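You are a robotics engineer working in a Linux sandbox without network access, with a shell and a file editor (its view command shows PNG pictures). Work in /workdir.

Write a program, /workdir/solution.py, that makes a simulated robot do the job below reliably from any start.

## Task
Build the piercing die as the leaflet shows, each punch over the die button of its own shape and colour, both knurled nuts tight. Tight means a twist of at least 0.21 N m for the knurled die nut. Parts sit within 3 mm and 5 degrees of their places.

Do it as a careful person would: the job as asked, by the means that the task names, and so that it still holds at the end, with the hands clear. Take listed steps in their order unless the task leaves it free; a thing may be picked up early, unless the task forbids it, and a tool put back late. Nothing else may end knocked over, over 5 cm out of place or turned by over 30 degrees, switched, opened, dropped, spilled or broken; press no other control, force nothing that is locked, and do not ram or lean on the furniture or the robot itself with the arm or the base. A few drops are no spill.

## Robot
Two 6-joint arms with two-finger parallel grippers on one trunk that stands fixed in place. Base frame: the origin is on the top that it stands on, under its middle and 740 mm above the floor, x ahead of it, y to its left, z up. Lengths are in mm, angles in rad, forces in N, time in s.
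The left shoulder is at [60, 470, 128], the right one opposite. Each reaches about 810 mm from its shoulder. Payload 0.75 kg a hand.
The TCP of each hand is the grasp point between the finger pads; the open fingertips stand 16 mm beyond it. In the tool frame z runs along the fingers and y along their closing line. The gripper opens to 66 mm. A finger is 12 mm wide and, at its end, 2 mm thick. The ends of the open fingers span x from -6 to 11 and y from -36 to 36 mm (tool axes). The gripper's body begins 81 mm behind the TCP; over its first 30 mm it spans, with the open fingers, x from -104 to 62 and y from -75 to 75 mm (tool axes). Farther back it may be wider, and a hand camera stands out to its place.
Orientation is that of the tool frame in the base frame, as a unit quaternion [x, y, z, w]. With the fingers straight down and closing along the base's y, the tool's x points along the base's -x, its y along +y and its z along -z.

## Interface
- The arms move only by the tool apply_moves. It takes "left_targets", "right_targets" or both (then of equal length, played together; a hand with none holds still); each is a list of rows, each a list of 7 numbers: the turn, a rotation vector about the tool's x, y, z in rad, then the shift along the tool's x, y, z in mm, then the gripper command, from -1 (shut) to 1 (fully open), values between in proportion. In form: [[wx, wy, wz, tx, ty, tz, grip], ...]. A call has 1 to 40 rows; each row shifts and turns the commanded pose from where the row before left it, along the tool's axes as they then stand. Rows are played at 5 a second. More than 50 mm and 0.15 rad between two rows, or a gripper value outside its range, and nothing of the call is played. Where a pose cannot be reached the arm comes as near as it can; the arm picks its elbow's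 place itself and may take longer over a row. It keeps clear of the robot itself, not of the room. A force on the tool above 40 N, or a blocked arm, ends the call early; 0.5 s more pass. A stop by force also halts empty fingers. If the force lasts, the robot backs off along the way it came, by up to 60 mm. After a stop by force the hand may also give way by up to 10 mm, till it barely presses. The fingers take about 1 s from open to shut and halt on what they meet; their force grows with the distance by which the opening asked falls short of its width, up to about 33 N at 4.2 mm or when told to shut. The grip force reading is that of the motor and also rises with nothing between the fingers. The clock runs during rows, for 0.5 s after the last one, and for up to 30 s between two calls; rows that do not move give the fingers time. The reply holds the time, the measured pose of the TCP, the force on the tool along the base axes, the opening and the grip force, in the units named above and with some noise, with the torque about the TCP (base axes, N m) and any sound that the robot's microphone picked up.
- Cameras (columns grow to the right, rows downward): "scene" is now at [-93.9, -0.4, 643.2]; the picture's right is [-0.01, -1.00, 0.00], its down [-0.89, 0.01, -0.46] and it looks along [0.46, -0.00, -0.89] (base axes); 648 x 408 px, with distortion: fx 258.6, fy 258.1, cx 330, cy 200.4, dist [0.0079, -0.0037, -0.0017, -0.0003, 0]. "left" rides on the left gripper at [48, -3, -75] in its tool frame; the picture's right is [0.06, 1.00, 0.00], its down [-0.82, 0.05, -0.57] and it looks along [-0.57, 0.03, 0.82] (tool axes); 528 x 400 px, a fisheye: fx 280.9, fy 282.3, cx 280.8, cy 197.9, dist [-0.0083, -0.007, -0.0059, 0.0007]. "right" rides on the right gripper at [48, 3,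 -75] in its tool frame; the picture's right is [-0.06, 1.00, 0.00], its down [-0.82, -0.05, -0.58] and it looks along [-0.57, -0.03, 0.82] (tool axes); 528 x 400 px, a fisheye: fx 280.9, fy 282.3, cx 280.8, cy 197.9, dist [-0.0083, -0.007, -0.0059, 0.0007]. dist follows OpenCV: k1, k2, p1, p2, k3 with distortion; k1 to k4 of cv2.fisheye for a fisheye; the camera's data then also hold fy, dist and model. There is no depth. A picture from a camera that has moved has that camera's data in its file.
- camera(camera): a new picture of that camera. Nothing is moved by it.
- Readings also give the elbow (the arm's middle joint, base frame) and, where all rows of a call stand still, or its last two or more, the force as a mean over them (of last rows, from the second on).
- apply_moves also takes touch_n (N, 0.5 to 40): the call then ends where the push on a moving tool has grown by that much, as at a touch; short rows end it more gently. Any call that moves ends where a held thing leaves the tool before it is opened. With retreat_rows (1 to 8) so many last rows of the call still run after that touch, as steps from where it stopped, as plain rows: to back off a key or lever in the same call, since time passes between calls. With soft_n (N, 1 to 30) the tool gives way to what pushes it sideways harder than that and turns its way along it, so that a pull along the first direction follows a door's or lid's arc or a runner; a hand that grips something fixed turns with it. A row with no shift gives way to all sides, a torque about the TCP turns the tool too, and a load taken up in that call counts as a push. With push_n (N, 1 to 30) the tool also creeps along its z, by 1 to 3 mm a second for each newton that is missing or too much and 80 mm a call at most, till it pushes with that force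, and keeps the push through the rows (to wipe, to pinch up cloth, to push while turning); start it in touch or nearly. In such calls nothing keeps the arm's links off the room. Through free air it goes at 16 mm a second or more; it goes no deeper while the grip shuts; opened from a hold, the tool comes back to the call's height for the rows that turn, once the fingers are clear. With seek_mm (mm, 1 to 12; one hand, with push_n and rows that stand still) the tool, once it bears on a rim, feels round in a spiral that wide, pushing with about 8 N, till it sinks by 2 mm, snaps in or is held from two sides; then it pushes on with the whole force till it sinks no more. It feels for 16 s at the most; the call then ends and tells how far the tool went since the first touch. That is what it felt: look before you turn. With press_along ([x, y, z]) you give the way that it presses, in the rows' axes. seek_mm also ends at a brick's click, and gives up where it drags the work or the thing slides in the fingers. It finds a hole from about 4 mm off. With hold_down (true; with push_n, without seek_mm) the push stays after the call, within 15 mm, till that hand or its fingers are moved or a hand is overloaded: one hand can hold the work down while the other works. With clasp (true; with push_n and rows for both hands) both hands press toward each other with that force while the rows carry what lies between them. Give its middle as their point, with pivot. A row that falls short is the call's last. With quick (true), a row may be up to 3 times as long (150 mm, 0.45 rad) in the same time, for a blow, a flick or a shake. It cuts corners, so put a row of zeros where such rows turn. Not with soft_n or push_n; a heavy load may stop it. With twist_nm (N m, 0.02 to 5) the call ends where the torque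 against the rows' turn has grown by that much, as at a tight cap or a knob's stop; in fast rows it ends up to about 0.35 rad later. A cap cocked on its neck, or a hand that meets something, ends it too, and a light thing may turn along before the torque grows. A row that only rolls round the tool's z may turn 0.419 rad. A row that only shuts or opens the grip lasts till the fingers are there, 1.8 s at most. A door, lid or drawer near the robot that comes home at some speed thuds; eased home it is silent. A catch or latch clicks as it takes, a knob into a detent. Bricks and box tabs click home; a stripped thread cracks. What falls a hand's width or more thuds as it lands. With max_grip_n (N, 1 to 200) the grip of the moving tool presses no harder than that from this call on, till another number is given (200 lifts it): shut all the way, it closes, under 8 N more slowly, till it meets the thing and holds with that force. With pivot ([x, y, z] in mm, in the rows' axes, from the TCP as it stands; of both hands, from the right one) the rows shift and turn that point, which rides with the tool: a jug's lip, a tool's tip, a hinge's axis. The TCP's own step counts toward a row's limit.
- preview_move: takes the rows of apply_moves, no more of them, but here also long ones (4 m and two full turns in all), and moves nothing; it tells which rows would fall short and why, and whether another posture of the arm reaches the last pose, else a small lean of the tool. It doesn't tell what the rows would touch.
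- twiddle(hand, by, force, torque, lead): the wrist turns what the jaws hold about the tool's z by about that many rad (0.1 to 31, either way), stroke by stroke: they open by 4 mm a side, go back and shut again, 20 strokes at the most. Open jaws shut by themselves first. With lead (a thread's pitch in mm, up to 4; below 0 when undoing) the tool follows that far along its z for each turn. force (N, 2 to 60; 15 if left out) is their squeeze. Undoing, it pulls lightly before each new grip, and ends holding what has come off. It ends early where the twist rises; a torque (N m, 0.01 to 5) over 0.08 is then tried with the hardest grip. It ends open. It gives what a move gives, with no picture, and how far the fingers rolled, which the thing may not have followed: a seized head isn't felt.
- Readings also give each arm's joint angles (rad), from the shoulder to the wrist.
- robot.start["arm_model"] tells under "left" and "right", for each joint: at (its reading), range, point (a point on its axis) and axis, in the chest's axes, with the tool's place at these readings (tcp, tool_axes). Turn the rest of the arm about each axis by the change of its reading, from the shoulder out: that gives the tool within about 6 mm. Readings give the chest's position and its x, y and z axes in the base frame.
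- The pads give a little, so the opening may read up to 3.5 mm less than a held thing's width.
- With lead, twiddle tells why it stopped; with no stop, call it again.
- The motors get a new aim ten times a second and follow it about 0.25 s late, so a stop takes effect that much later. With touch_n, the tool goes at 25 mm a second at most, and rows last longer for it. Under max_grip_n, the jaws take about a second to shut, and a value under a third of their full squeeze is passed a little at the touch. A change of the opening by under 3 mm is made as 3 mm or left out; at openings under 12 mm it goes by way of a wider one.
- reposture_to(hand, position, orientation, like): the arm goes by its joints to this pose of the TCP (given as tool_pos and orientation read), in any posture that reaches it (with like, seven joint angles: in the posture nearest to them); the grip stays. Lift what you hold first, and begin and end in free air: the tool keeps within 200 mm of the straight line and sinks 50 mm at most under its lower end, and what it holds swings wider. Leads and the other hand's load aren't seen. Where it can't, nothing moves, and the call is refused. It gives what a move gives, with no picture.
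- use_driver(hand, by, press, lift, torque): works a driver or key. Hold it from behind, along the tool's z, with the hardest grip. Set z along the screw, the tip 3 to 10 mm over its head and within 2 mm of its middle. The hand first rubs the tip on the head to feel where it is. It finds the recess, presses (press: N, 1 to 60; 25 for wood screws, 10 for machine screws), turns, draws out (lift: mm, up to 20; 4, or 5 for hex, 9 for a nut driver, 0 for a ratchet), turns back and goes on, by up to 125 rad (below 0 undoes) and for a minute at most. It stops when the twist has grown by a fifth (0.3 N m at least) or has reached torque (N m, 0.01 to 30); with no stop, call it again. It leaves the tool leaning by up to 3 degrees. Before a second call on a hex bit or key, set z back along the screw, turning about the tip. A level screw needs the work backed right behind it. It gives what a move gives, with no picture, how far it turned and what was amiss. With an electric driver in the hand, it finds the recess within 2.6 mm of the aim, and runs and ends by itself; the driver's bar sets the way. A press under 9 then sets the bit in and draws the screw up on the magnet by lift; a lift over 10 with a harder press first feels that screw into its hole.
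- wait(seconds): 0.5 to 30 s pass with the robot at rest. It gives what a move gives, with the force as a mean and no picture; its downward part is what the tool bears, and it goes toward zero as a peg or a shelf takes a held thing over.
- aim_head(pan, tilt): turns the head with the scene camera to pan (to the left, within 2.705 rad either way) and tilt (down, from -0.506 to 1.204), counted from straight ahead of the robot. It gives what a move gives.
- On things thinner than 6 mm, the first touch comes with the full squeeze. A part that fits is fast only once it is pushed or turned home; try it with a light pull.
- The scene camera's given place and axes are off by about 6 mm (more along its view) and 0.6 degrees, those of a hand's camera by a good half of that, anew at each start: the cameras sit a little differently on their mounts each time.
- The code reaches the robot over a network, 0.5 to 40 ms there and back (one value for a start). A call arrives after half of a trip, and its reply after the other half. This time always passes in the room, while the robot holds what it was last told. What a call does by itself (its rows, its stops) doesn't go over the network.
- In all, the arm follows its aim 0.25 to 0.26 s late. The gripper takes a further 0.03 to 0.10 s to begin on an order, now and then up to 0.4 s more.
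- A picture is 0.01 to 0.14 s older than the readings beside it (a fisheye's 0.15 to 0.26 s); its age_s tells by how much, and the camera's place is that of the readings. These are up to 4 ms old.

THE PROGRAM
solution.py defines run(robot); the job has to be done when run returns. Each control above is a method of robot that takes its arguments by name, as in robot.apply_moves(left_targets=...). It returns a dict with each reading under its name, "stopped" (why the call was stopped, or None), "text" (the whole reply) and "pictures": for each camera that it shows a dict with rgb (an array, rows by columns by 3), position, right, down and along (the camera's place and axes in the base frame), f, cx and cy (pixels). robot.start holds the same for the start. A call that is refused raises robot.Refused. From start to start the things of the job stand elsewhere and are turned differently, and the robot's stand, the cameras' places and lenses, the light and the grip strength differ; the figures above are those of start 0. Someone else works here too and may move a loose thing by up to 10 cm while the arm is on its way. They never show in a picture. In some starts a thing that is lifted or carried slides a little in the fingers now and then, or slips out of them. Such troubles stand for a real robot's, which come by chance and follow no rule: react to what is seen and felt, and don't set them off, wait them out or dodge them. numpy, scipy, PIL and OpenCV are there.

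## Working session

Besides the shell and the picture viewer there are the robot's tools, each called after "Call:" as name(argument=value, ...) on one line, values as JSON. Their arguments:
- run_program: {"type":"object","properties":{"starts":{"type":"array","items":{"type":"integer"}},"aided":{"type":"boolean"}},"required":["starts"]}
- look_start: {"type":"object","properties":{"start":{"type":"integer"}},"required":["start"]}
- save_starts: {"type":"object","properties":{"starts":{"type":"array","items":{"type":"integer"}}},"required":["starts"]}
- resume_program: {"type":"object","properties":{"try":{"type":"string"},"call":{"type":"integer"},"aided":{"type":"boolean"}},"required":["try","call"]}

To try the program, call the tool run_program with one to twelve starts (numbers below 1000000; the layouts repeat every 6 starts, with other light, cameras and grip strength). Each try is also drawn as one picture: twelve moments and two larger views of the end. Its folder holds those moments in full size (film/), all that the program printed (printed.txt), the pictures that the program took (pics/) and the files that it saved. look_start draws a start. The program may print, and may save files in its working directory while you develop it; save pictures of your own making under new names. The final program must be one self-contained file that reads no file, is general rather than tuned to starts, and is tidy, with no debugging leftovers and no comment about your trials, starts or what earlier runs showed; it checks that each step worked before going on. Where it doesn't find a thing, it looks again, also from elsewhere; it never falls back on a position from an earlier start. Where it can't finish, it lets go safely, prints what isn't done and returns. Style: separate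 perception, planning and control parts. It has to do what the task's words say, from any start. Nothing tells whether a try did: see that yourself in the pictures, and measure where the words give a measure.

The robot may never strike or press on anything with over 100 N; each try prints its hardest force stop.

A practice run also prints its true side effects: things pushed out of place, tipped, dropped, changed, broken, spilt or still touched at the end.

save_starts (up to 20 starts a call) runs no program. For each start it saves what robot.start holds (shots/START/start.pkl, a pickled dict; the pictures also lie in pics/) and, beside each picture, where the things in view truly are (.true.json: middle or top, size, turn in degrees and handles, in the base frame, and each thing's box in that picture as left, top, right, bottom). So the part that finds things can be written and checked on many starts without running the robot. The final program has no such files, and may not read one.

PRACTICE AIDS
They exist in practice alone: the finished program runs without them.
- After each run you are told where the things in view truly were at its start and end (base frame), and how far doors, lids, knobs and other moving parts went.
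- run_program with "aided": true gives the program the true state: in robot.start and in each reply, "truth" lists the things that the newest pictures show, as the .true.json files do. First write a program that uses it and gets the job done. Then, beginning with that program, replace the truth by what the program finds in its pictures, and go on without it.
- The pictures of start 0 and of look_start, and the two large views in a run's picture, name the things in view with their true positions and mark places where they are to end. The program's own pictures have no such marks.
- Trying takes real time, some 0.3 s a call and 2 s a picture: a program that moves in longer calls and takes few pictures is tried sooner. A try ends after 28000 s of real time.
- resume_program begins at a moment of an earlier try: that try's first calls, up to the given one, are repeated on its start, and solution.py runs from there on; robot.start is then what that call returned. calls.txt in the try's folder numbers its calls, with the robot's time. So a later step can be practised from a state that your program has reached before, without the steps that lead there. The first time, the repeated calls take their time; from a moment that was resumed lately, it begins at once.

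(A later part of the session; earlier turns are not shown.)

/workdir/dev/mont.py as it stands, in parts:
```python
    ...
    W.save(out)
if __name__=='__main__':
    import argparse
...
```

View /workdir/pics/m.png

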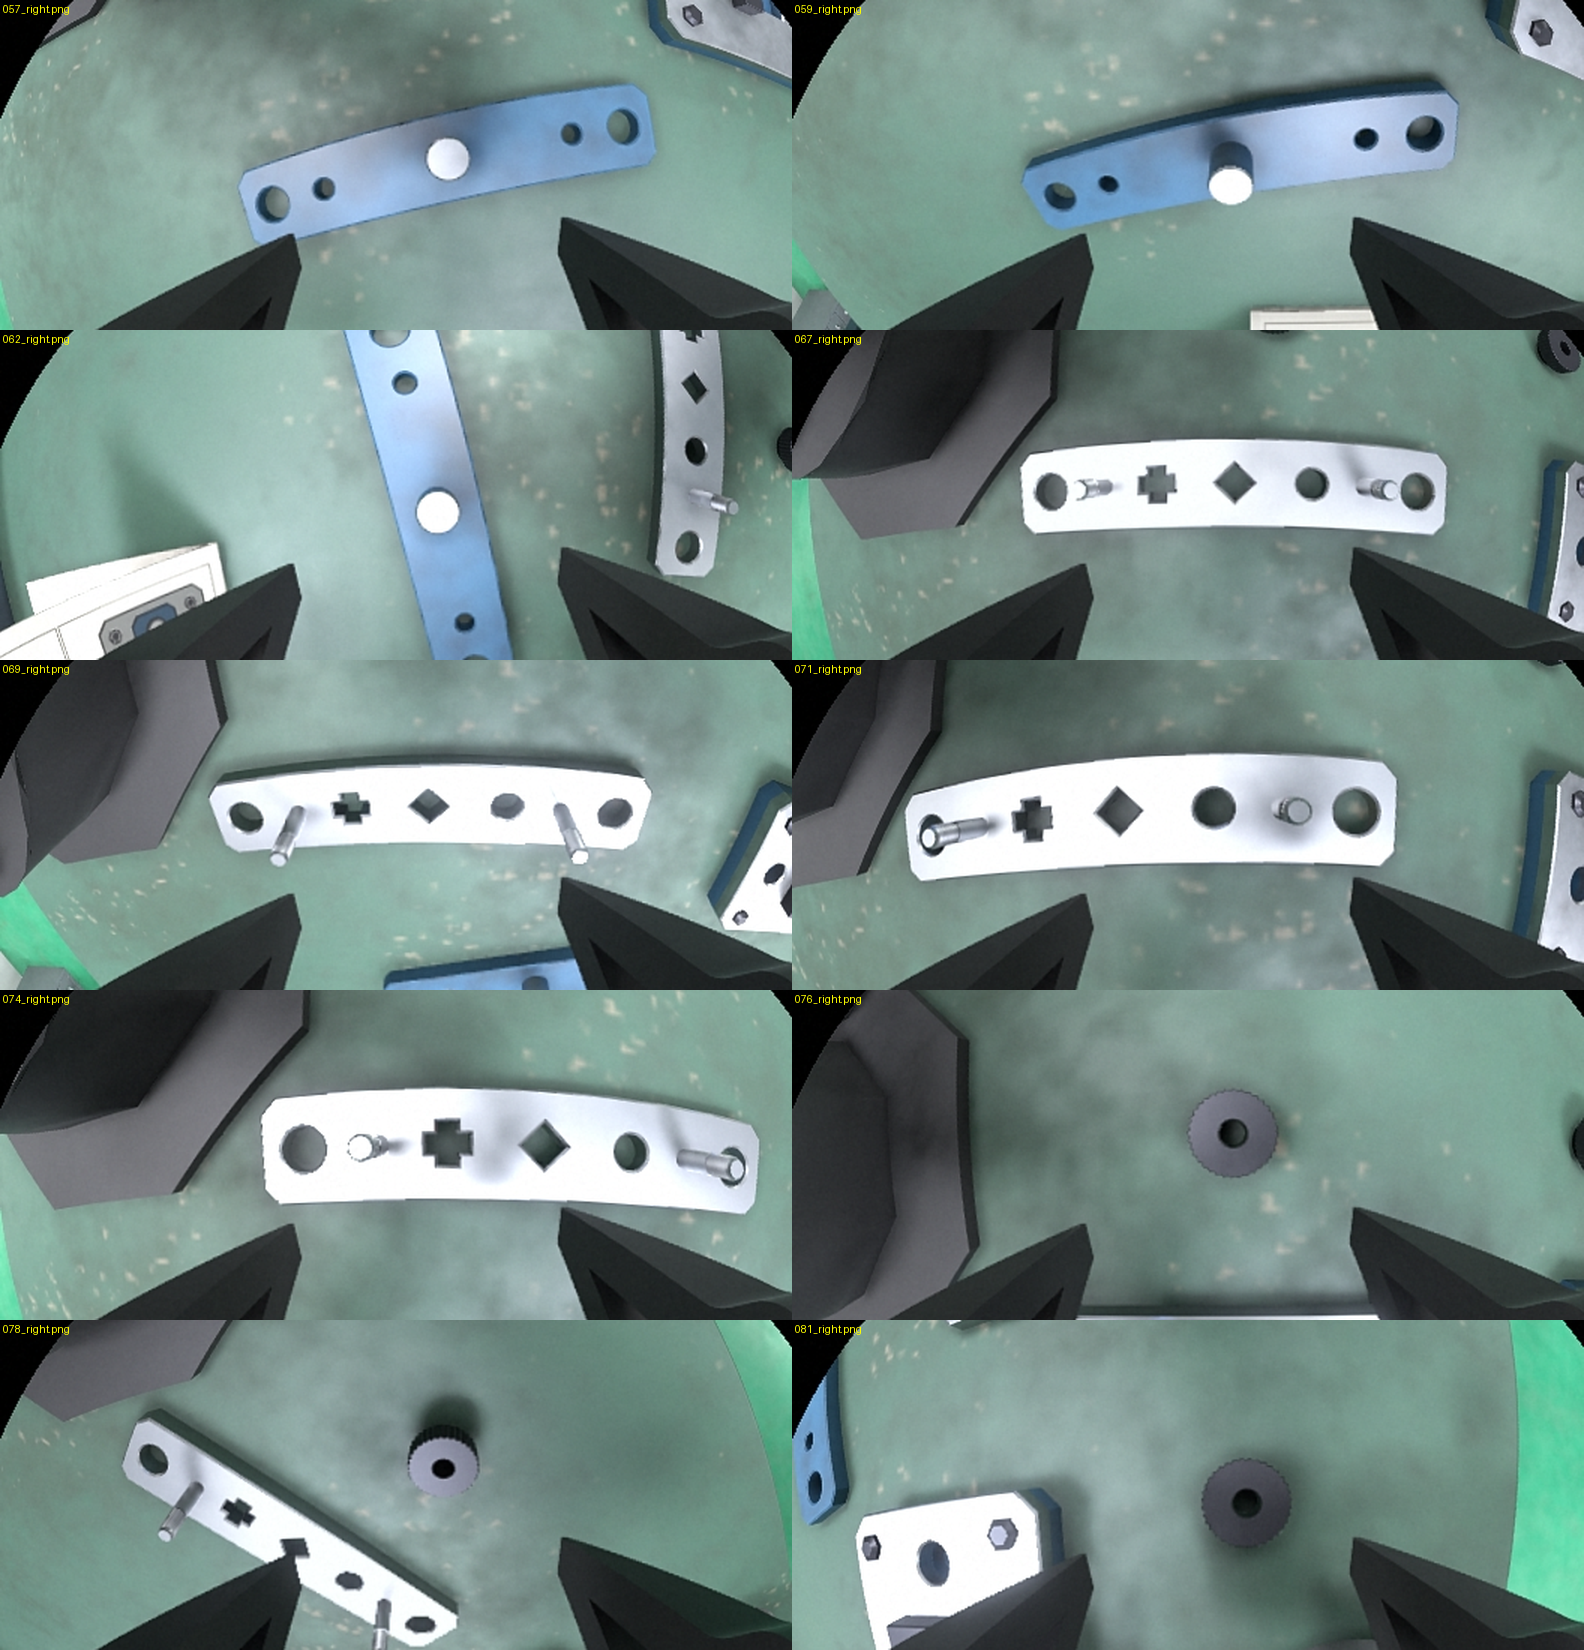

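View /workdir/pics/m2.png

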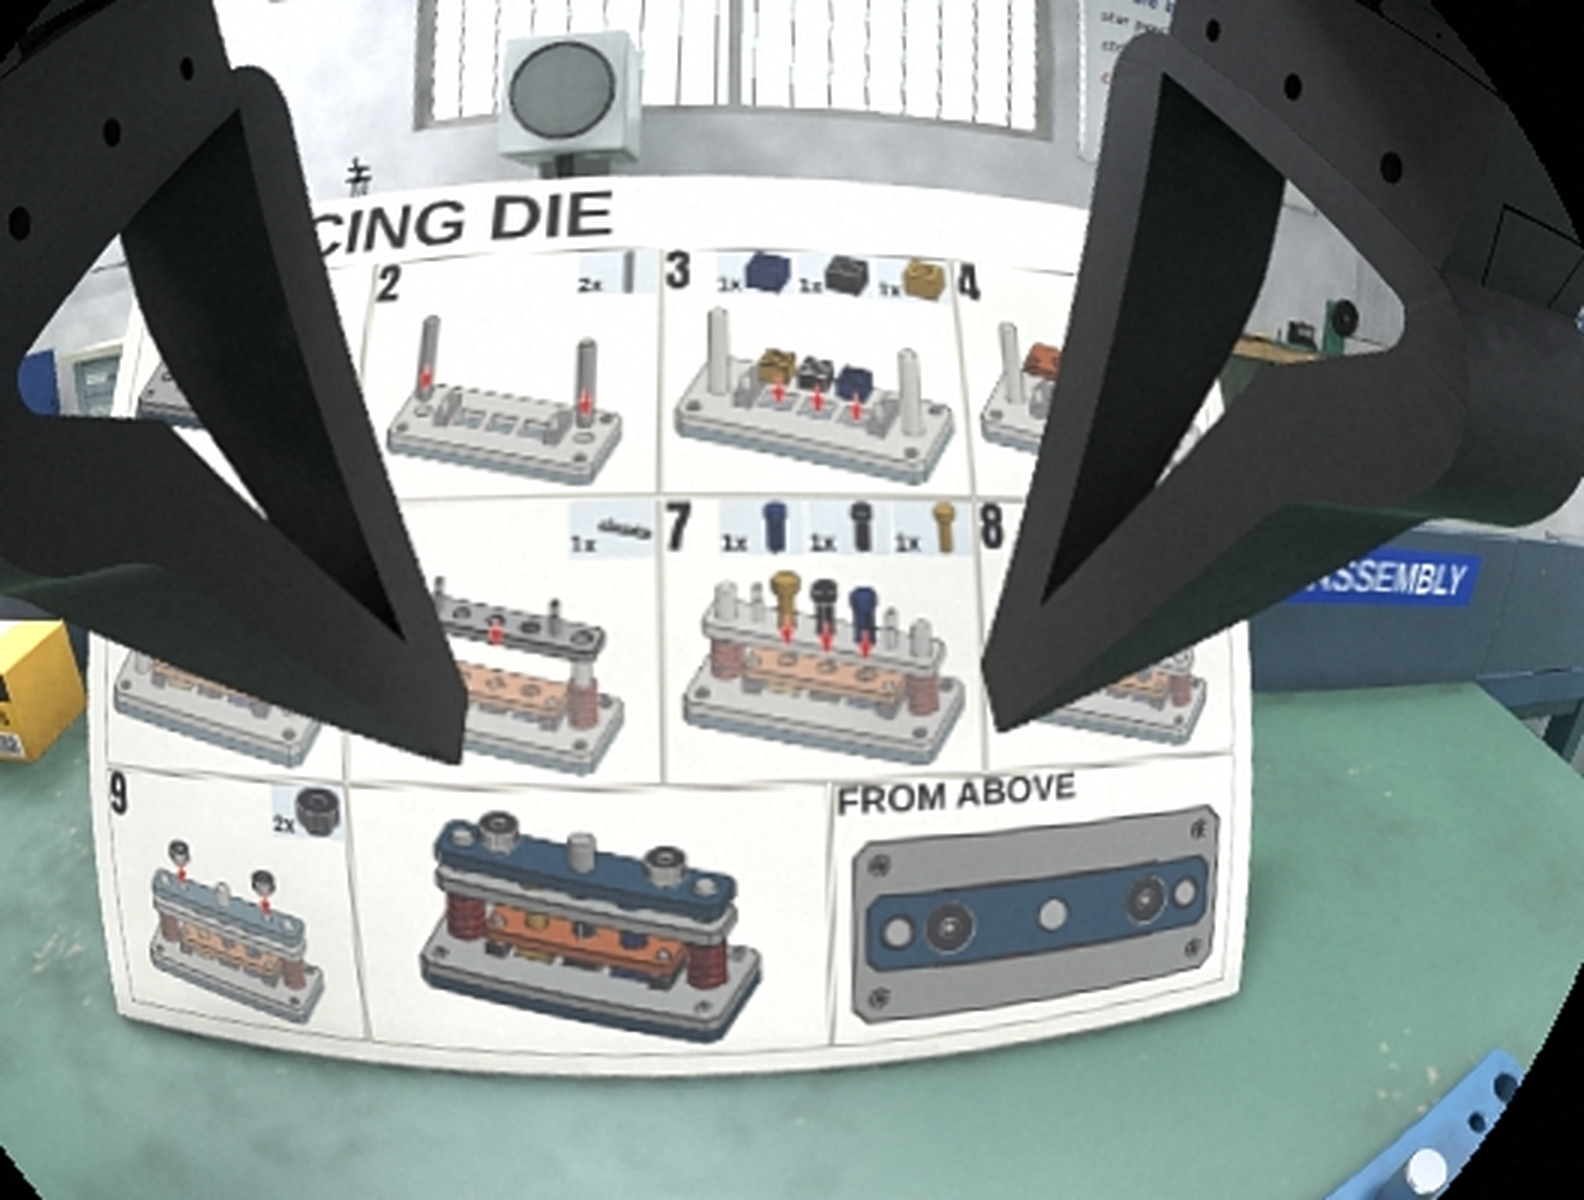

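```bash
cd /workdir; cat > dev/geo0.py <<'EOF'
import numpy as np, cv2, pickle
from scipy.spatial.transform import Rotation as Rot
np.set_printoptions(precision=2,suppress=True,linewidth=200)
def T(R=np.eye(3),p=(0,0,0)):
    M=np.eye(4);M[:3,:3]=R;M[:3,3]=p;return M
def inv(M): return T(M[:3,:3].T,-M[:3,:3].T@M[:3,3])
def app(M,P): return np.asarray(P)@M[:3,:3].T+M[:3,3]
def planar(x,y,yaw,z=0): return T(Rot.from_euler('z',yaw,degrees=True).as_matrix(),(x,y,z))
def campose(pic):
    R=np.array([pic['right'],pic['down'],pic['along']]).T
    u,_,v=np.linalg.svd(R); return T(u@v,pic['position'])
def proj(pic,P):
    k=pic['dist']
    if pic['model']=='fisheye':
        r=np.hypot(P[...,0],P[...,1])+1e-9; th=np.arctan2(r,P[...,2]); t2=th*th
        s=th*(1+t2*(k[0]+t2*(k[1]+t2*(k[2]+t2*k[3]))))/r
        x,y=P[...,0]*s,P[...,1]*s
    else:
        a,b=P[...,0]/P[...,2],P[...,1]/P[...,2];r2=a*a+b*b;s=1+r2*(k[0]+r2*(k[1]+r2*k[4]))
        x=a*s+2*k[2]*a*b+k[3]*(r2+2*a*a);y=b*s+k[2]*(r2+2*b*b)+2*k[3]*a*b
    return np.stack([pic['f']*x+pic['cx'],pic['fy']*y+pic['cy']],-1)
def rect(pic,Tco,z,xr,yr,s=5,grid=10):
    xs=np.arange(-xr,xr,1/s);ys=np.arange(yr,-yr,-1/s);X,Y=np.meshgrid(xs,ys)
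    uv=proj(pic,app(Tco,np.stack([X,Y,X*0+z],-1))).astype(np.float32)
    im=cv2.remap(pic['rgb'],uv[...,0],uv[...,1],cv2.INTER_CUBIC)
    if grid:
        for x in range(-(xr//grid)*grid,xr,grid):
            for y in range(-(yr//grid)*grid,yr,grid):
                cv2.circle(im,(int((x+xr)*s),int((yr-y)*s)),2 if x%50==0 and y%50==0 else 1,(255,0,0) if x and y else (0,0,255),-1)
    return im
def pics(run): return [l for l in pickle.load(open(f'/workdir/runs/{run}/log.pkl','rb')) if l['kind']=='pic']
def save(im,f='/workdir/pics/m.png'): cv2.imwrite(f,im[...,::-1])
EOF
python3 -c "
import sys; sys.path.insert(0,'dev')
from geo0 import *
L=pics('004_start3')
out=[]
for i in (1,6,10,32,33,34):
    p=L[i]['pic']; out.append(rect(p,inv(campose(p))@planar(150,0,-90),20,130,75,3))
save(np.vstack([np.hstack(out[i:i+2]) for i in (0,2,4)]))
"
```

```text
(no output)
```

View /workdir/pics/m.png

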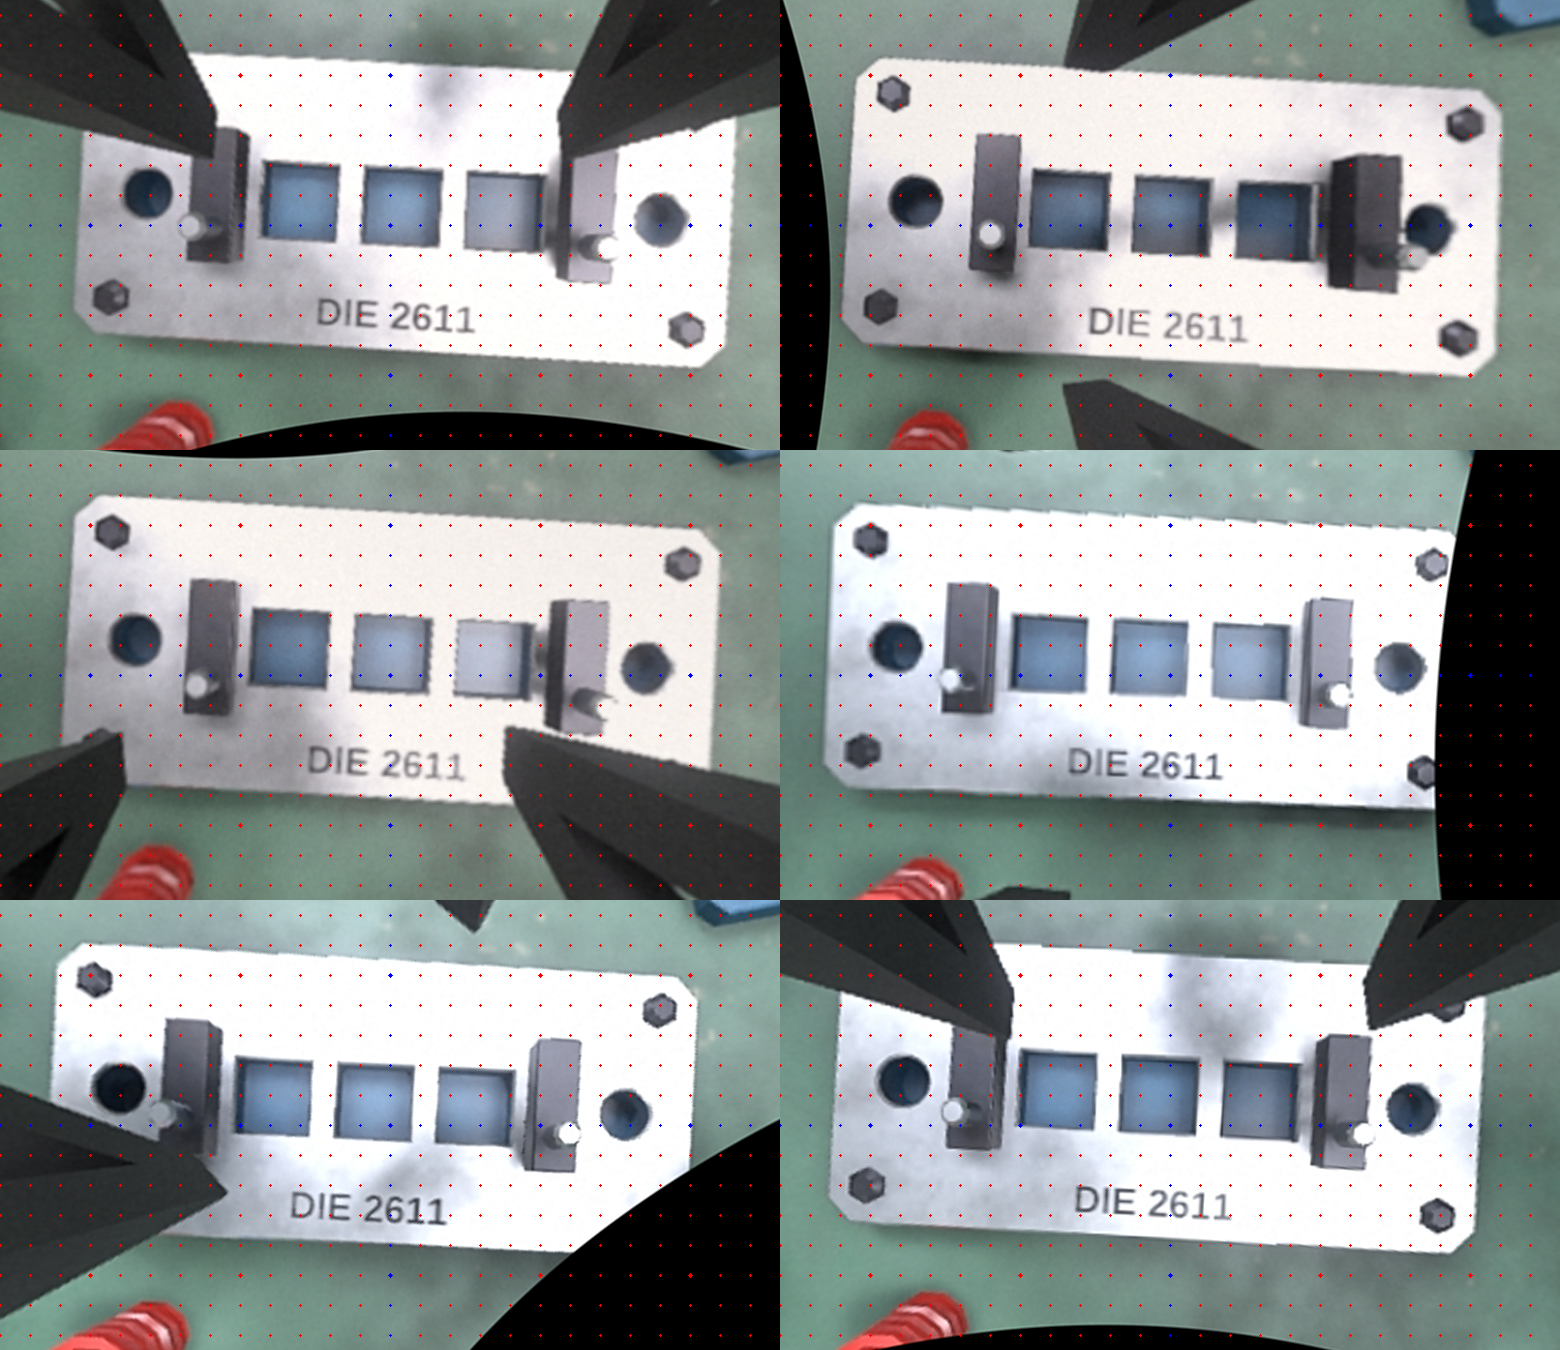

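```bash
cd /workdir; cat > dev/fit0.py <<'EOF'
from geo0 import *
from scipy.ndimage import gaussian_filter1d
def rect_poly(l,w,c=0,x=0,y=0):
    a,b=l/2,w/2
    P=[(a,-b+c),(a,b-c),(a-c,b),(-a+c,b),(-a,b-c),(-a,-b+c),(-a+c,-b),(a-c,-b)] if c else [(a,-b),(a,b),(-a,b),(-a,-b)]
    return np.array(P)+(x,y)
def diamond(d,x=0): return np.array([(d/2,0),(0,d/2),(-d/2,0),(0,-d/2)])+(x,0)
def cross(l,w,x=0):
    a,b=l/2,w/2
    return np.array([(a,-b),(a,b),(b,b),(b,a),(-b,a),(-b,b),(-a,b),(-a,-b),(-b,-b),(-b,-a),(b,-a),(b,-b)])+(x,0)
class Model:
    def __init__(s,counts=None): s.P=[];s.D=[];s.tag=[];s.solids=[];s.rods=[];s.counts=counts;s.used=[]
    def n(s,l):
        n=s.counts[len(s.used)] if s.counts else max(1,int(round(l/2.0))); s.used.append(n); return n
    def seg(s,a,b,tag):
        a,b=np.array(a,float),np.array(b,float);l=np.linalg.norm(b-a);n=s.n(l-2)
        t=(1+(l-2)*(np.arange(n)+.5)/n)/l
        s.P.append(a+t[:,None]*(b-a));s.D.append(np.tile((b-a)/l,(n,1)));s.tag+=[tag]*n
    def loop(s,poly,z,tag):
        for a,b in zip(poly,np.roll(poly,-1,0)): s.seg((*a,z),(*b,z),tag)
    def circle(s,x,y,d,z,tag):
        n=s.n(np.pi*d*1.3);a=np.arange(n)*2*np.pi/n
        s.P.append(np.c_[x+d/2*np.cos(a),y+d/2*np.sin(a),a*0+z]);s.D.append(np.c_[-np.sin(a),np.cos(a),a*0]);s.tag+=[tag]*n
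    def solid(s,poly,z0,z1):
        e=np.roll(poly,-1,0)-poly;n=np.c_[e[:,1],-e[:,0]];n/=np.linalg.norm(n,axis=1)[:,None]
        N=np.vstack([np.c_[n,n[:,0]*0],(0,0,1),(0,0,-1)]);d=np.r_[(n*poly).sum(1),z1,-z0]
        s.solids.append((N,d))
    def prism(s,poly,z0,z1,tag,bottom=True,sides=False):
        s.loop(poly,z1,tag+'.top');s.solid(poly,z0,z1)
        if bottom:s.loop(poly,z0,tag+'.bot')
        if sides:
            for a in poly:s.seg((*a,z0),(*a,z1),tag+'.side')
    def cyl(s,x,y,d,z0,z1,tag,top=True,bottom=True,side=True):
        if top:s.circle(x,y,d,z1,tag+'.top')
        if bottom:s.circle(x,y,d,z0,tag+'.bot')
        a=np.arange(20)*np.pi/10;s.solid(np.c_[x+d/2*np.cos(a),y+d/2*np.sin(a)],z0,z1)
        if side:s.rods.append((x,y,d/2,z0,z1,s.n(z1-z0),tag+'.side'))
    def samples(s,eye):
        P,D,tag=list(s.P),list(s.D),list(s.tag)
        for x,y,r,z0,z1,n,t in s.rods:
            v=eye[:2]-(x,y);dist=max(np.linalg.norm(v),r*1.001);a0=np.arctan2(v[1],v[0]);da=np.arccos(r/dist)
            for a in(a0-da,a0+da):
                P.append(np.c_[np.full(n,x+r*np.cos(a)),np.full(n,y+r*np.sin(a)),z0+(z1-z0)*(np.arange(n)+.5)/n]);D.append(np.tile((0,0,1.),(n,1)));tag+=[t]*n
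        return np.vstack(P),np.vstack(D),np.array(tag)
def hidden(solids,eye,P,shrink=.15):
    h=np.zeros(len(P),bool);V=P-eye
    for N,d in solids:
        den=V@N.T;num=d-shrink-N@eye
        with np.errstate(divide='ignore',invalid='ignore'):t=num/den
        lo=np.where(den<0,t,0).max(1);hi=np.where(den>0,t,1).min(1)
        h|=np.maximum(lo,0)<np.minimum(hi,1)
    return h
def view(pic,Tco,model,mask=None):
    eye=inv(Tco)[:3,3];P,D,tag=model.samples(eye)
    uv=proj(pic,app(Tco,P));t=proj(pic,app(Tco,P+.1*D))-uv;tl=np.linalg.norm(t,axis=1);t/=tl[:,None]+1e-9
    n=np.c_[-t[:,1],t[:,0]];H,W=pic['rgb'].shape[:2]
    ok=~hidden(model.solids,eye,P)&(uv[:,0]>4)&(uv[:,0]<W-5)&(uv[:,1]>4)&(uv[:,1]<H-5)&(tl>.03)
    if mask is not None:
        i=np.clip(np.round(uv).astype(int),0,(W-1,H-1));ok&=~mask[i[:,1],i[:,0]]
    return P,uv,n,ok,tag
def profile(img,uv,n,rng):
    s=np.arange(-rng-2,rng+2.01,.5);t=np.c_[n[:,1],-n[:,0]];acc=0
    for o in(-1,0,1):
        q=(uv[:,None]+s[None,:,None]*n[:,None]+o*t[:,None]).astype(np.float32)
        acc=acc+cv2.remap(img,q[...,0],q[...,1],cv2.INTER_CUBIC,borderMode=cv2.BORDER_REPLICATE)
    g=gaussian_filter1d(acc/3,1.0,axis=1,order=1)*2
    return s,np.linalg.norm(g,axis=2),g.sum(2)
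def edges(img,uv,n,rng,thr=8):
    s,m,sg=profile(img,uv,n,rng)
    pk=np.zeros_like(m,bool);pk[:,1:-1]=(m[:,1:-1]>m[:,:-2])&(m[:,1:-1]>=m[:,2:])&(m[:,1:-1]>thr);pk&=np.abs(s)<=rng
    sc=np.where(pk,m*np.exp(-.5*(s/(rng*.6))**2),0);j=np.clip(sc.argmax(1),1,len(s)-2);i=np.arange(len(j))
    a,b,c=m[i,j-1],m[i,j],m[i,j+1];off=s[j]+.25*(a-c)/np.minimum(a-2*b+c,-1e-6)
    return off,np.where(sc.max(1)>0,b,0),np.sign(sg[i,j])
def coarse(pic,Tco,model,mask,rng=20):
    img=cv2.GaussianBlur(pic['rgb'].astype(np.float32),(0,0),1.2)
    gx=cv2.Sobel(img,-1,1,0)/8;gy=cv2.Sobel(img,-1,0,1)/8;k=(gx**2+gy**2).argmax(2)[...,None]
    gx=np.take_along_axis(gx,k,2)[...,0];gy=np.take_along_axis(gy,k,2)[...,0];m=np.hypot(gx,gy);w=m/(m+6)/(m+1e-6)**2
    A=(gx*gx-gy*gy)*w;B=2*gx*gy*w
    P,uv,n,ok,tag=view(pic,Tco,model,mask);uv=np.round(uv[ok]).astype(int);n=n[ok]
    A=np.pad(A,rng);B=np.pad(B,rng);S=0
    for (u,v),(a,b) in zip(uv,n): S=S+A[v:v+2*rng+1,u:u+2*rng+1]*(a*a-b*b)+B[v:v+2*rng+1,u:u+2*rng+1]*2*a*b
    dv,du=np.array(np.unravel_index(S.argmax(),S.shape))-rng
    c=app(Tco,P[ok].mean(0));J=np.array([proj(pic,c+e)-proj(pic,c) for e in np.eye(3)]).T
    return T(p=np.linalg.pinv(J)@(du,dv))@Tco
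def twist(x,c): 
    R=Rot.from_rotvec(x[3:]).as_matrix();return T(R,x[:3]+c-R@c)
def refine(pic,Tco,model,mask,rngs=(5,4,3,2,2,1.5)):
    img=pic['rgb'].astype(np.float32)
    for rng in rngs:
        P,uv,n,ok,tag=view(pic,Tco,model,mask);P,uv,n=P[ok],uv[ok],n[ok]
        off,st,sg=edges(img,uv,n,rng);Pc=app(Tco,P);c=Pc.mean(0)
        J=np.array([((proj(pic,app(twist(e,c),Pc))-uv)*n).sum(1)/e.sum() for e in np.diag([.01]*3+[1e-4]*3)]).T
        x=np.zeros(6)
        for it in range(6):
            r=off-J@x;w=st/(st+20)/(1+(r/(rng*.25))**2)
            x=np.linalg.solve((J.T*w)@J+np.diag([1/25]*3+[1/.05**2]*3),(J.T*w)@off)
        Tco=twist(x,c)@Tco
    return Tco,np.mean((np.abs(r)<.7)&(st>0))
def overlay(pic,items,mask=None,s=3):
    im=cv2.resize(pic['rgb'],None,fx=s,fy=s,interpolation=cv2.INTER_CUBIC)
    for Tco,model in items:
        P,uv,n,ok,tag=view(pic,Tco,model,mask)
        for u in uv[ok]: cv2.circle(im,tuple(np.round(((u+.5)*s-.5)*8).astype(int)),8,(255,0,255),-1,cv2.LINE_AA,3)
    return im
def finger_mask(pics_):
    m=np.median([p['rgb'].max(2) for p in pics_],0)
    sd=np.percentile([p['rgb'].max(2) for p in pics_],85,axis=0)
    return cv2.dilate((sd<95).astype(np.uint8),np.ones((9,9)))>0
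EOF
cat > dev/meas1.py <<'EOF'
from fit0 import *
from scipy.optimize import least_squares
from scipy.sparse import lil_matrix
def bundle(build,par,free,views,masks,iters=4,fixpose=False):
    """views: list of [pic,Tco,cam]"""
    par=dict(par);bloom=0
    for it in range(iters):
        m=build(par,None);cnt=m.used;obs=[]
        for pic,Tco,cam in views:
            P,uv,n,ok,tag=view(pic,Tco,m,masks[cam]);off,st,sg=edges(pic['rgb'].astype(np.float32),uv,n,3 if it<iters-2 else 1.5)
            ok&=st>0;obs.append((ok,(uv*n).sum(1)+off,n,st/(st+30),sg,tag,app(Tco,P[ok].mean(0))))
        nv=len(views);nf=len(free)
        def res1(m,i,x,b):
            pic,Tco,cam=views[i];ok,d,n,w,sg,tag,c=obs[i];Tn=twist(x,c)@Tco
            P=m.samples(inv(Tn)[:3,3])[0]
            return ((proj(pic,app(Tn,P[ok]))*n[ok]).sum(1)-d[ok]-b*sg[ok])
        def resall(p,X,b):
            m=build(p,cnt);return [res1(m,i,X[i],b) for i in range(nv)]
        X=np.zeros((nv,6));r0=resall(par,X,bloom);N=sum(map(len,r0));J=np.zeros((N,nf+1+6*nv));r=np.concatenate(r0)
        for k,f in enumerate(free): J[:,k]=(np.concatenate(resall({**par,f:par[f]+.01},X,bloom))-r)/.01
        J[:,nf]=(np.concatenate(resall(par,X,bloom+.01))-r)/.01
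        o=0
        for i in range(nv):
            for k,e in enumerate(np.diag([.01]*3+[1e-4]*3)): J[o:o+len(r0[i]),nf+1+6*i+k]=(res1(m,i,e,bloom)-r0[i])/e.sum()
            o+=len(r0[i])
        W=np.concatenate([o[3][o[0]] for o in obs]);x=np.zeros(J.shape[1])
        pri=np.diag([.1]*(nf+1)+[.1,.1,.1,300,300,300]*nv)
        for _ in range(10):
            e=r+J@x;w=W/(1+(e/.4)**2);A=(J.T*w)@J+pri;x=-np.linalg.solve(A,(J.T*w)@r)
        for k,f in enumerate(free):par[f]+=x[k]
        bloom+=x[nf]
        for i in range(nv):views[i][1]=twist(x[nf+1+6*i:nf+7+6*i],obs[i][6])@views[i][1]
    sd=np.sqrt(np.diag(np.linalg.inv(A)))*.3
    print(', '.join(f'{f}={par[f]:.2f}({sd[k]:.2f})' for k,f in enumerate(free)),'bloom',round(bloom,2))
    tags=np.concatenate([o[5][o[0]] for o in obs])
    print({str(t):(int((tags==t).sum()),round(float(np.median(np.abs(e[tags==t]))),2)) for t in np.unique(tags)})
    return par
def die(p,c):
    m=Model(c);h=0
    m.prism(rect_poly(p['L'],p['W'],p['c']),-p['H'],0,'base',bottom=True)
    for s in(-1,0,1): m.loop(rect_poly(p['pk'],p['pk2'],0,s*p['px']),0,'pocket')
    for s in(-1,1):
        m.circle(s*p['hx'],0,p['hd'],0,'bore')
        m.prism(rect_poly(p['bl'],p['bw'],0,s*p['bx'],p['by']),0,p['bh'],'block',sides=True)
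        m.cyl(s*p['nx'],p['ny'],p['nd'],p['bh'],p['nh'],'pin',bottom=False)
    return m
if __name__=='__main__':
    L=pics('004_start3');masks={c:finger_mask([l['pic'] for l in L if l['cam']==c]) for c in('left','right')}
    par=dict(L=216,W=96,c=7,H=20,pk=25.5,pk2=25.5,px=34,hx=85,hd=17,bl=13,bw=42,bx=59,by=0,bh=14,nx=59,ny=-12,nd=7,nh=28)
    m=die(par,None);views=[]
    for i in list(range(13))+list(range(32,37)):
        p=L[i]['pic'];Tco=inv(campose(p))@planar(156,0,-93,20);mask=masks[L[i]['cam']]
        Tco,q=refine(p,coarse(p,Tco,m,mask),m,mask);views.append([p,Tco,L[i]['cam']]);print(i,round(q,2),end='; ')
    par=bundle(die,par,[k for k in par if k!='hx'],views,masks,6)
    pickle.dump((par,views,masks),open('/workdir/dev/die.pkl','wb'))
    m=die(par,None)
    save(np.vstack([overlay(views[i][0],[(views[i][1],m)],masks['left'])[:620] for i in(2,11)]))
EOF
cd dev; time python3 meas1.py
```

```text
0 0.8; 1 0.65; 2 0.69; 3 0.7; 4 0.77; 5 0.84; 6 0.68; 7 0.71; 8 0.76; 9 0.77; 10 0.7; 11 0.7; 12 0.71; 32 0.85; 33 0.75; 34 0.72; 35 0.84; 36 0.74; L=215.93(0.05), W=95.20(0.03), c=7.65(0.04), H=22.87(0.15), pk=25.94(0.03), pk2=25.81(0.03), px=34.14(0.01), hd=16.76(0.03), bl=13.29(0.02), bw=41.54(0.03), bx=58.38(0.02), by=0.02(0.01), bh=12.89(0.04), nx=57.98(0.03), ny=-9.85(0.02), nd=5.75(0.03), nh=27.97(0.07) bloom -0.11
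{'base.bot': (411, 0.3), 'base.top': (4225, 0.13), 'block.bot': (739, 0.19), 'block.side': (332, 0.21), 'block.top': (1574, 0.24), 'bore': (1078, 0.28), 'pin.side': (460, 0.59), 'pin.top': (365, 0.23), 'pocket': (2530, 0.21)}
real	0m5.142s
user	0m5.744s
sys	0m0.336s
```

View /workdir/pics/m.png

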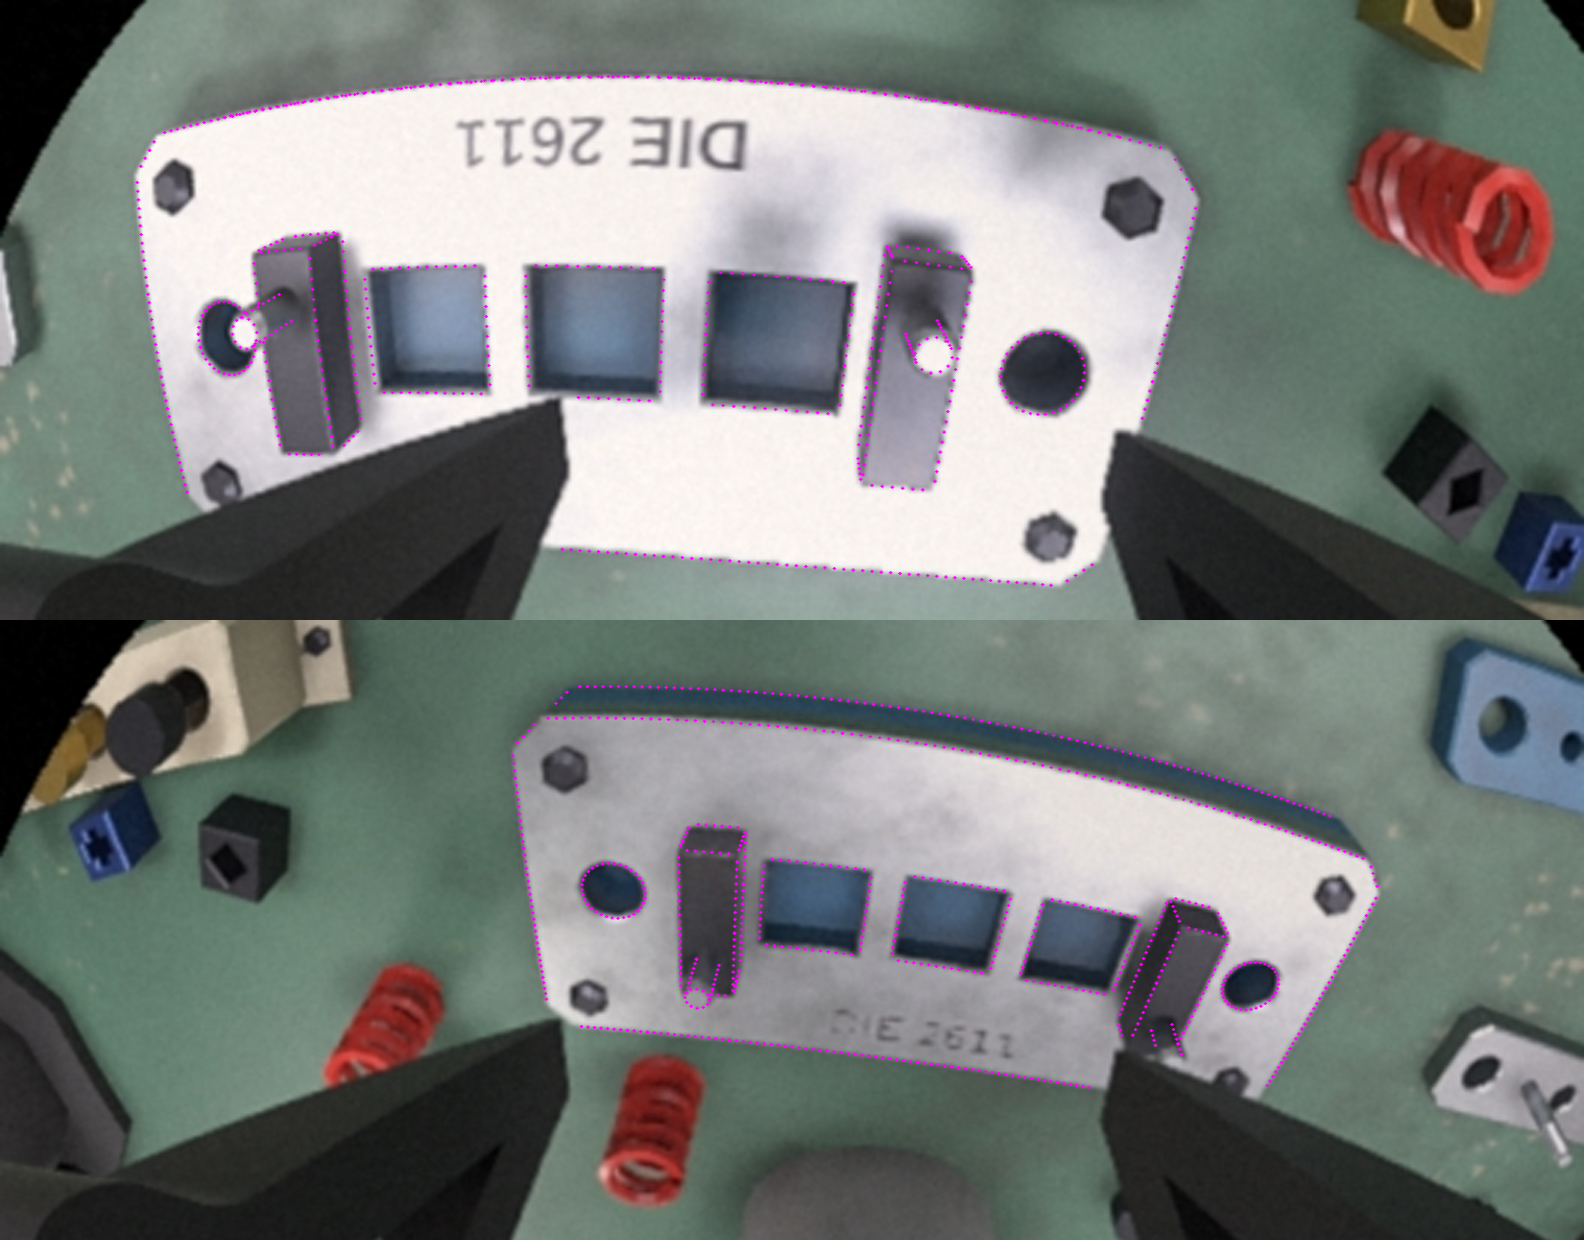

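```bash
cd /workdir/dev; cat > meas2.py <<'EOF'
from meas1 import *
L=pics('004_start3');_,dv,masks=pickle.load(open('die.pkl','rb'))
def strip(p,c):
    m=Model(c);m.prism(rect_poly(p['L'],p['W'],p['c']),0,p['H'],'pl');H=p['H']
    m.circle(-p['px'],0,p['rd'],H,'round');m.loop(diamond(p['dd']),H,'dia');m.loop(cross(p['cl'],p['cw'],p['px']),H,'cross')
    for s in(-1,1):m.circle(s*p['nx'],p['ny'],p['nd'],H,'pin')
    return m
def plate(p,c):
    m=Model(c);m.prism(rect_poly(p['L'],p['W'],p['c']),0,p['H'],'pl');H=p['H']
    m.circle(-p['px'],0,p['rd'],H,'round');m.loop(diamond(p['dd']),H,'dia');m.loop(cross(p['cl'],p['cw'],p['px']),H,'cross')
    for s in(-1,1):m.circle(s*p['hx'],0,p['hd'],H,'bore');m.cyl(s*p['sx'],0,p['sd'],H,p['sh'],'stud',bottom=False)
    return m
def shoe(p,c):
    m=Model(c);m.prism(rect_poly(p['L'],p['W'],p['c']),0,p['H'],'pl');H=p['H']
    for s in(-1,1):m.circle(s*p['hx'],0,p['hd'],H,'bore');m.circle(s*p['sx'],0,p['sd'],H,'stud')
    m.cyl(0,0,p['kd'],H,p['kh'],'shank')
    return m
out=[]
for build,par,fix,idx,pose in [(strip,dict(L=132,W=42,c=4,H=10,px=34,rd=15,dd=18,cl=17,cw=8,nx=58,ny=-10,nd=8),['L'],[19,20,13,14,15],(-21,260,-89)),
  (plate,dict(L=202,W=40,c=5,H=12,px=34,rd=15,dd=18,cl=17,cw=8,hx=85,hd=17.5,sx=60,sd=8,sh=46),['L'],[24,25,26,27,28,30,23],(147,-282,-89)),
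  (shoe,dict(L=202,W=40,c=5,H=12,hx=85,hd=17.5,sx=60,sd=10,kd=18,kh=33),['L'],[21,22,23,24,4,5],(277,-211,-76))]:
    m=build(par,None);views=[]
    for i in idx:
        p=L[i]['pic'];Tco=inv(campose(p))@planar(*pose);mask=masks[L[i]['cam']]
        Tco,q=refine(p,coarse(p,Tco,m,mask,25),m,mask);print(i,round(q,2),end='; ')
        if q>.45:views.append([p,Tco,L[i]['cam']])
    par=bundle(build,par,[k for k in par if k not in fix],views,masks,6);m=build(par,None)
    out.append(overlay(views[1][0],[(views[1][1],m)],masks[views[1][2]])[:560])
save(np.vstack(out))
for p,Tco,c in dv:
    Tw=campose(p)@Tco
    print(c,p['position'],Tw[:3,3],Rot.from_matrix(Tw[:3,:3]@planar(0,0,90)[:3,:3]).as_rotvec(degrees=True))
EOF
python3 meas2.py
```

```text
19 0.71; 20 0.71; 13 0.87; 14 0.87; 15 0.7; W=40.22(0.05), c=3.13(0.13), H=11.13(0.11), px=34.79(0.04), rd=16.65(0.09), dd=21.49(0.13), cl=18.99(0.10), cw=10.54(0.12), nx=59.22(0.05), ny=-10.13(0.04), nd=10.37(0.08) bloom 1.06
{'cross': (95, 0.24), 'dia': (88, 0.21), 'pin': (150, 0.22), 'pl.bot': (206, 0.11), 'pl.top': (581, 0.12), 'round': (92, 0.25)}
24 0.82; 25 0.6; 26 0.65; 27 0.54; 28 0.38; 30 0.31; 23 0.74; W=39.05(0.04), c=5.71(0.07), H=10.73(0.12), px=34.12(0.03), rd=14.43(0.06), dd=17.75(0.10), cl=16.19(0.10), cw=7.66(0.11), hx=84.79(0.04), hd=16.66(0.06), sx=57.32(0.06), sd=6.98(0.03), sh=48.08(0.17) bloom -0.28
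{'bore': (254, 0.36), 'cross': (86, 0.5), 'dia': (100, 0.41), 'pl.bot': (146, 0.09), 'pl.top': (990, 0.17), 'round': (150, 0.38), 'stud.side': (312, 0.37), 'stud.top': (118, 0.39)}
21 0.6; 22 0.27; 23 0.77; 24 0.56; 4 0.87; 5 0.85; W=38.10(0.05), c=5.58(0.12), H=14.43(0.19), hx=85.33(0.06), hd=17.56(0.08), sx=58.19(0.06), sd=10.32(0.08), kd=16.42(0.06), kh=34.67(0.24) bloom 0.38
{'bore': (303, 0.2), 'pl.bot': (241, 0.15), 'pl.top': (965, 0.15), 'shank.bot': (59, 0.34), 'shank.side': (40, 0.86), 'shank.top': (136, 0.2), 'stud': (189, 0.26)}
left [147.6  -2.3 245.1] [154.93  -5.34  21.65] [-1.27  0.1  -3.18]
left [148.6  -3.5 189.1] [156.21  -3.69  20.97] [-1.14  0.25 -3.04]
left [106.   34.8 169. ] [153.23  -3.39  20.81] [-0.3  -0.32 -3.16]
left [105.7 -42.1 180.1] [157.66  -3.32  20.08] [ 0.15 -0.18 -3.13]
left [132.4  11.4 215.4] [153.94  -2.35  20.65] [-0.63  0.56 -3.28]
left [148.    2.7 246.8] [154.41  -0.32  20.09] [-0.11  1.15 -3.38]
left [147.1  49.8 174.3] [153.21  -0.6   20.59] [-0.13  1.33 -3.12]
left [149.4 -25.9 186.6] [157.55  -0.59  20.09] [ 0.1   1.25 -3.36]
left [145.6 131.8 199.3] [153.39  -0.97  21.11] [-0.03 -0.46 -3.09]
left [162.   39.9 216.2] [155.12   0.56  20.09] [ 0.17  0.87 -3.25]
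left [171.5  21.3 203.5] [156.98  -0.5   20.27] [ 0.33  0.47 -3.18]
left [277.6  26.3 197.4] [158.24  -1.18  21.83] [-1.6   0.56 -3.09]
left [240.9 112.5 187.8] [156.95  -0.48  22.69] [-1.09 -0.53 -2.93]
right [146.1  -2.1 243.8] [156.03   7.05  16.49] [ 0.92 -0.08 -2.32]
right [134.6  -8.6 196.2] [158.22   5.56  18.19] [ 0.82 -0.31 -2.86]
right [148.2   5.9 197.8] [160.13   3.78  19.3 ] [ 0.39  0.44 -3.15]
right [163.8 -12.2 197.2] [152.68   3.93  16.77] [ 1.23  0.55 -2.73]
right [172.1   1.1 198. ] [151.94   0.99  17.15] [ 1.08  0.84 -2.75]
```

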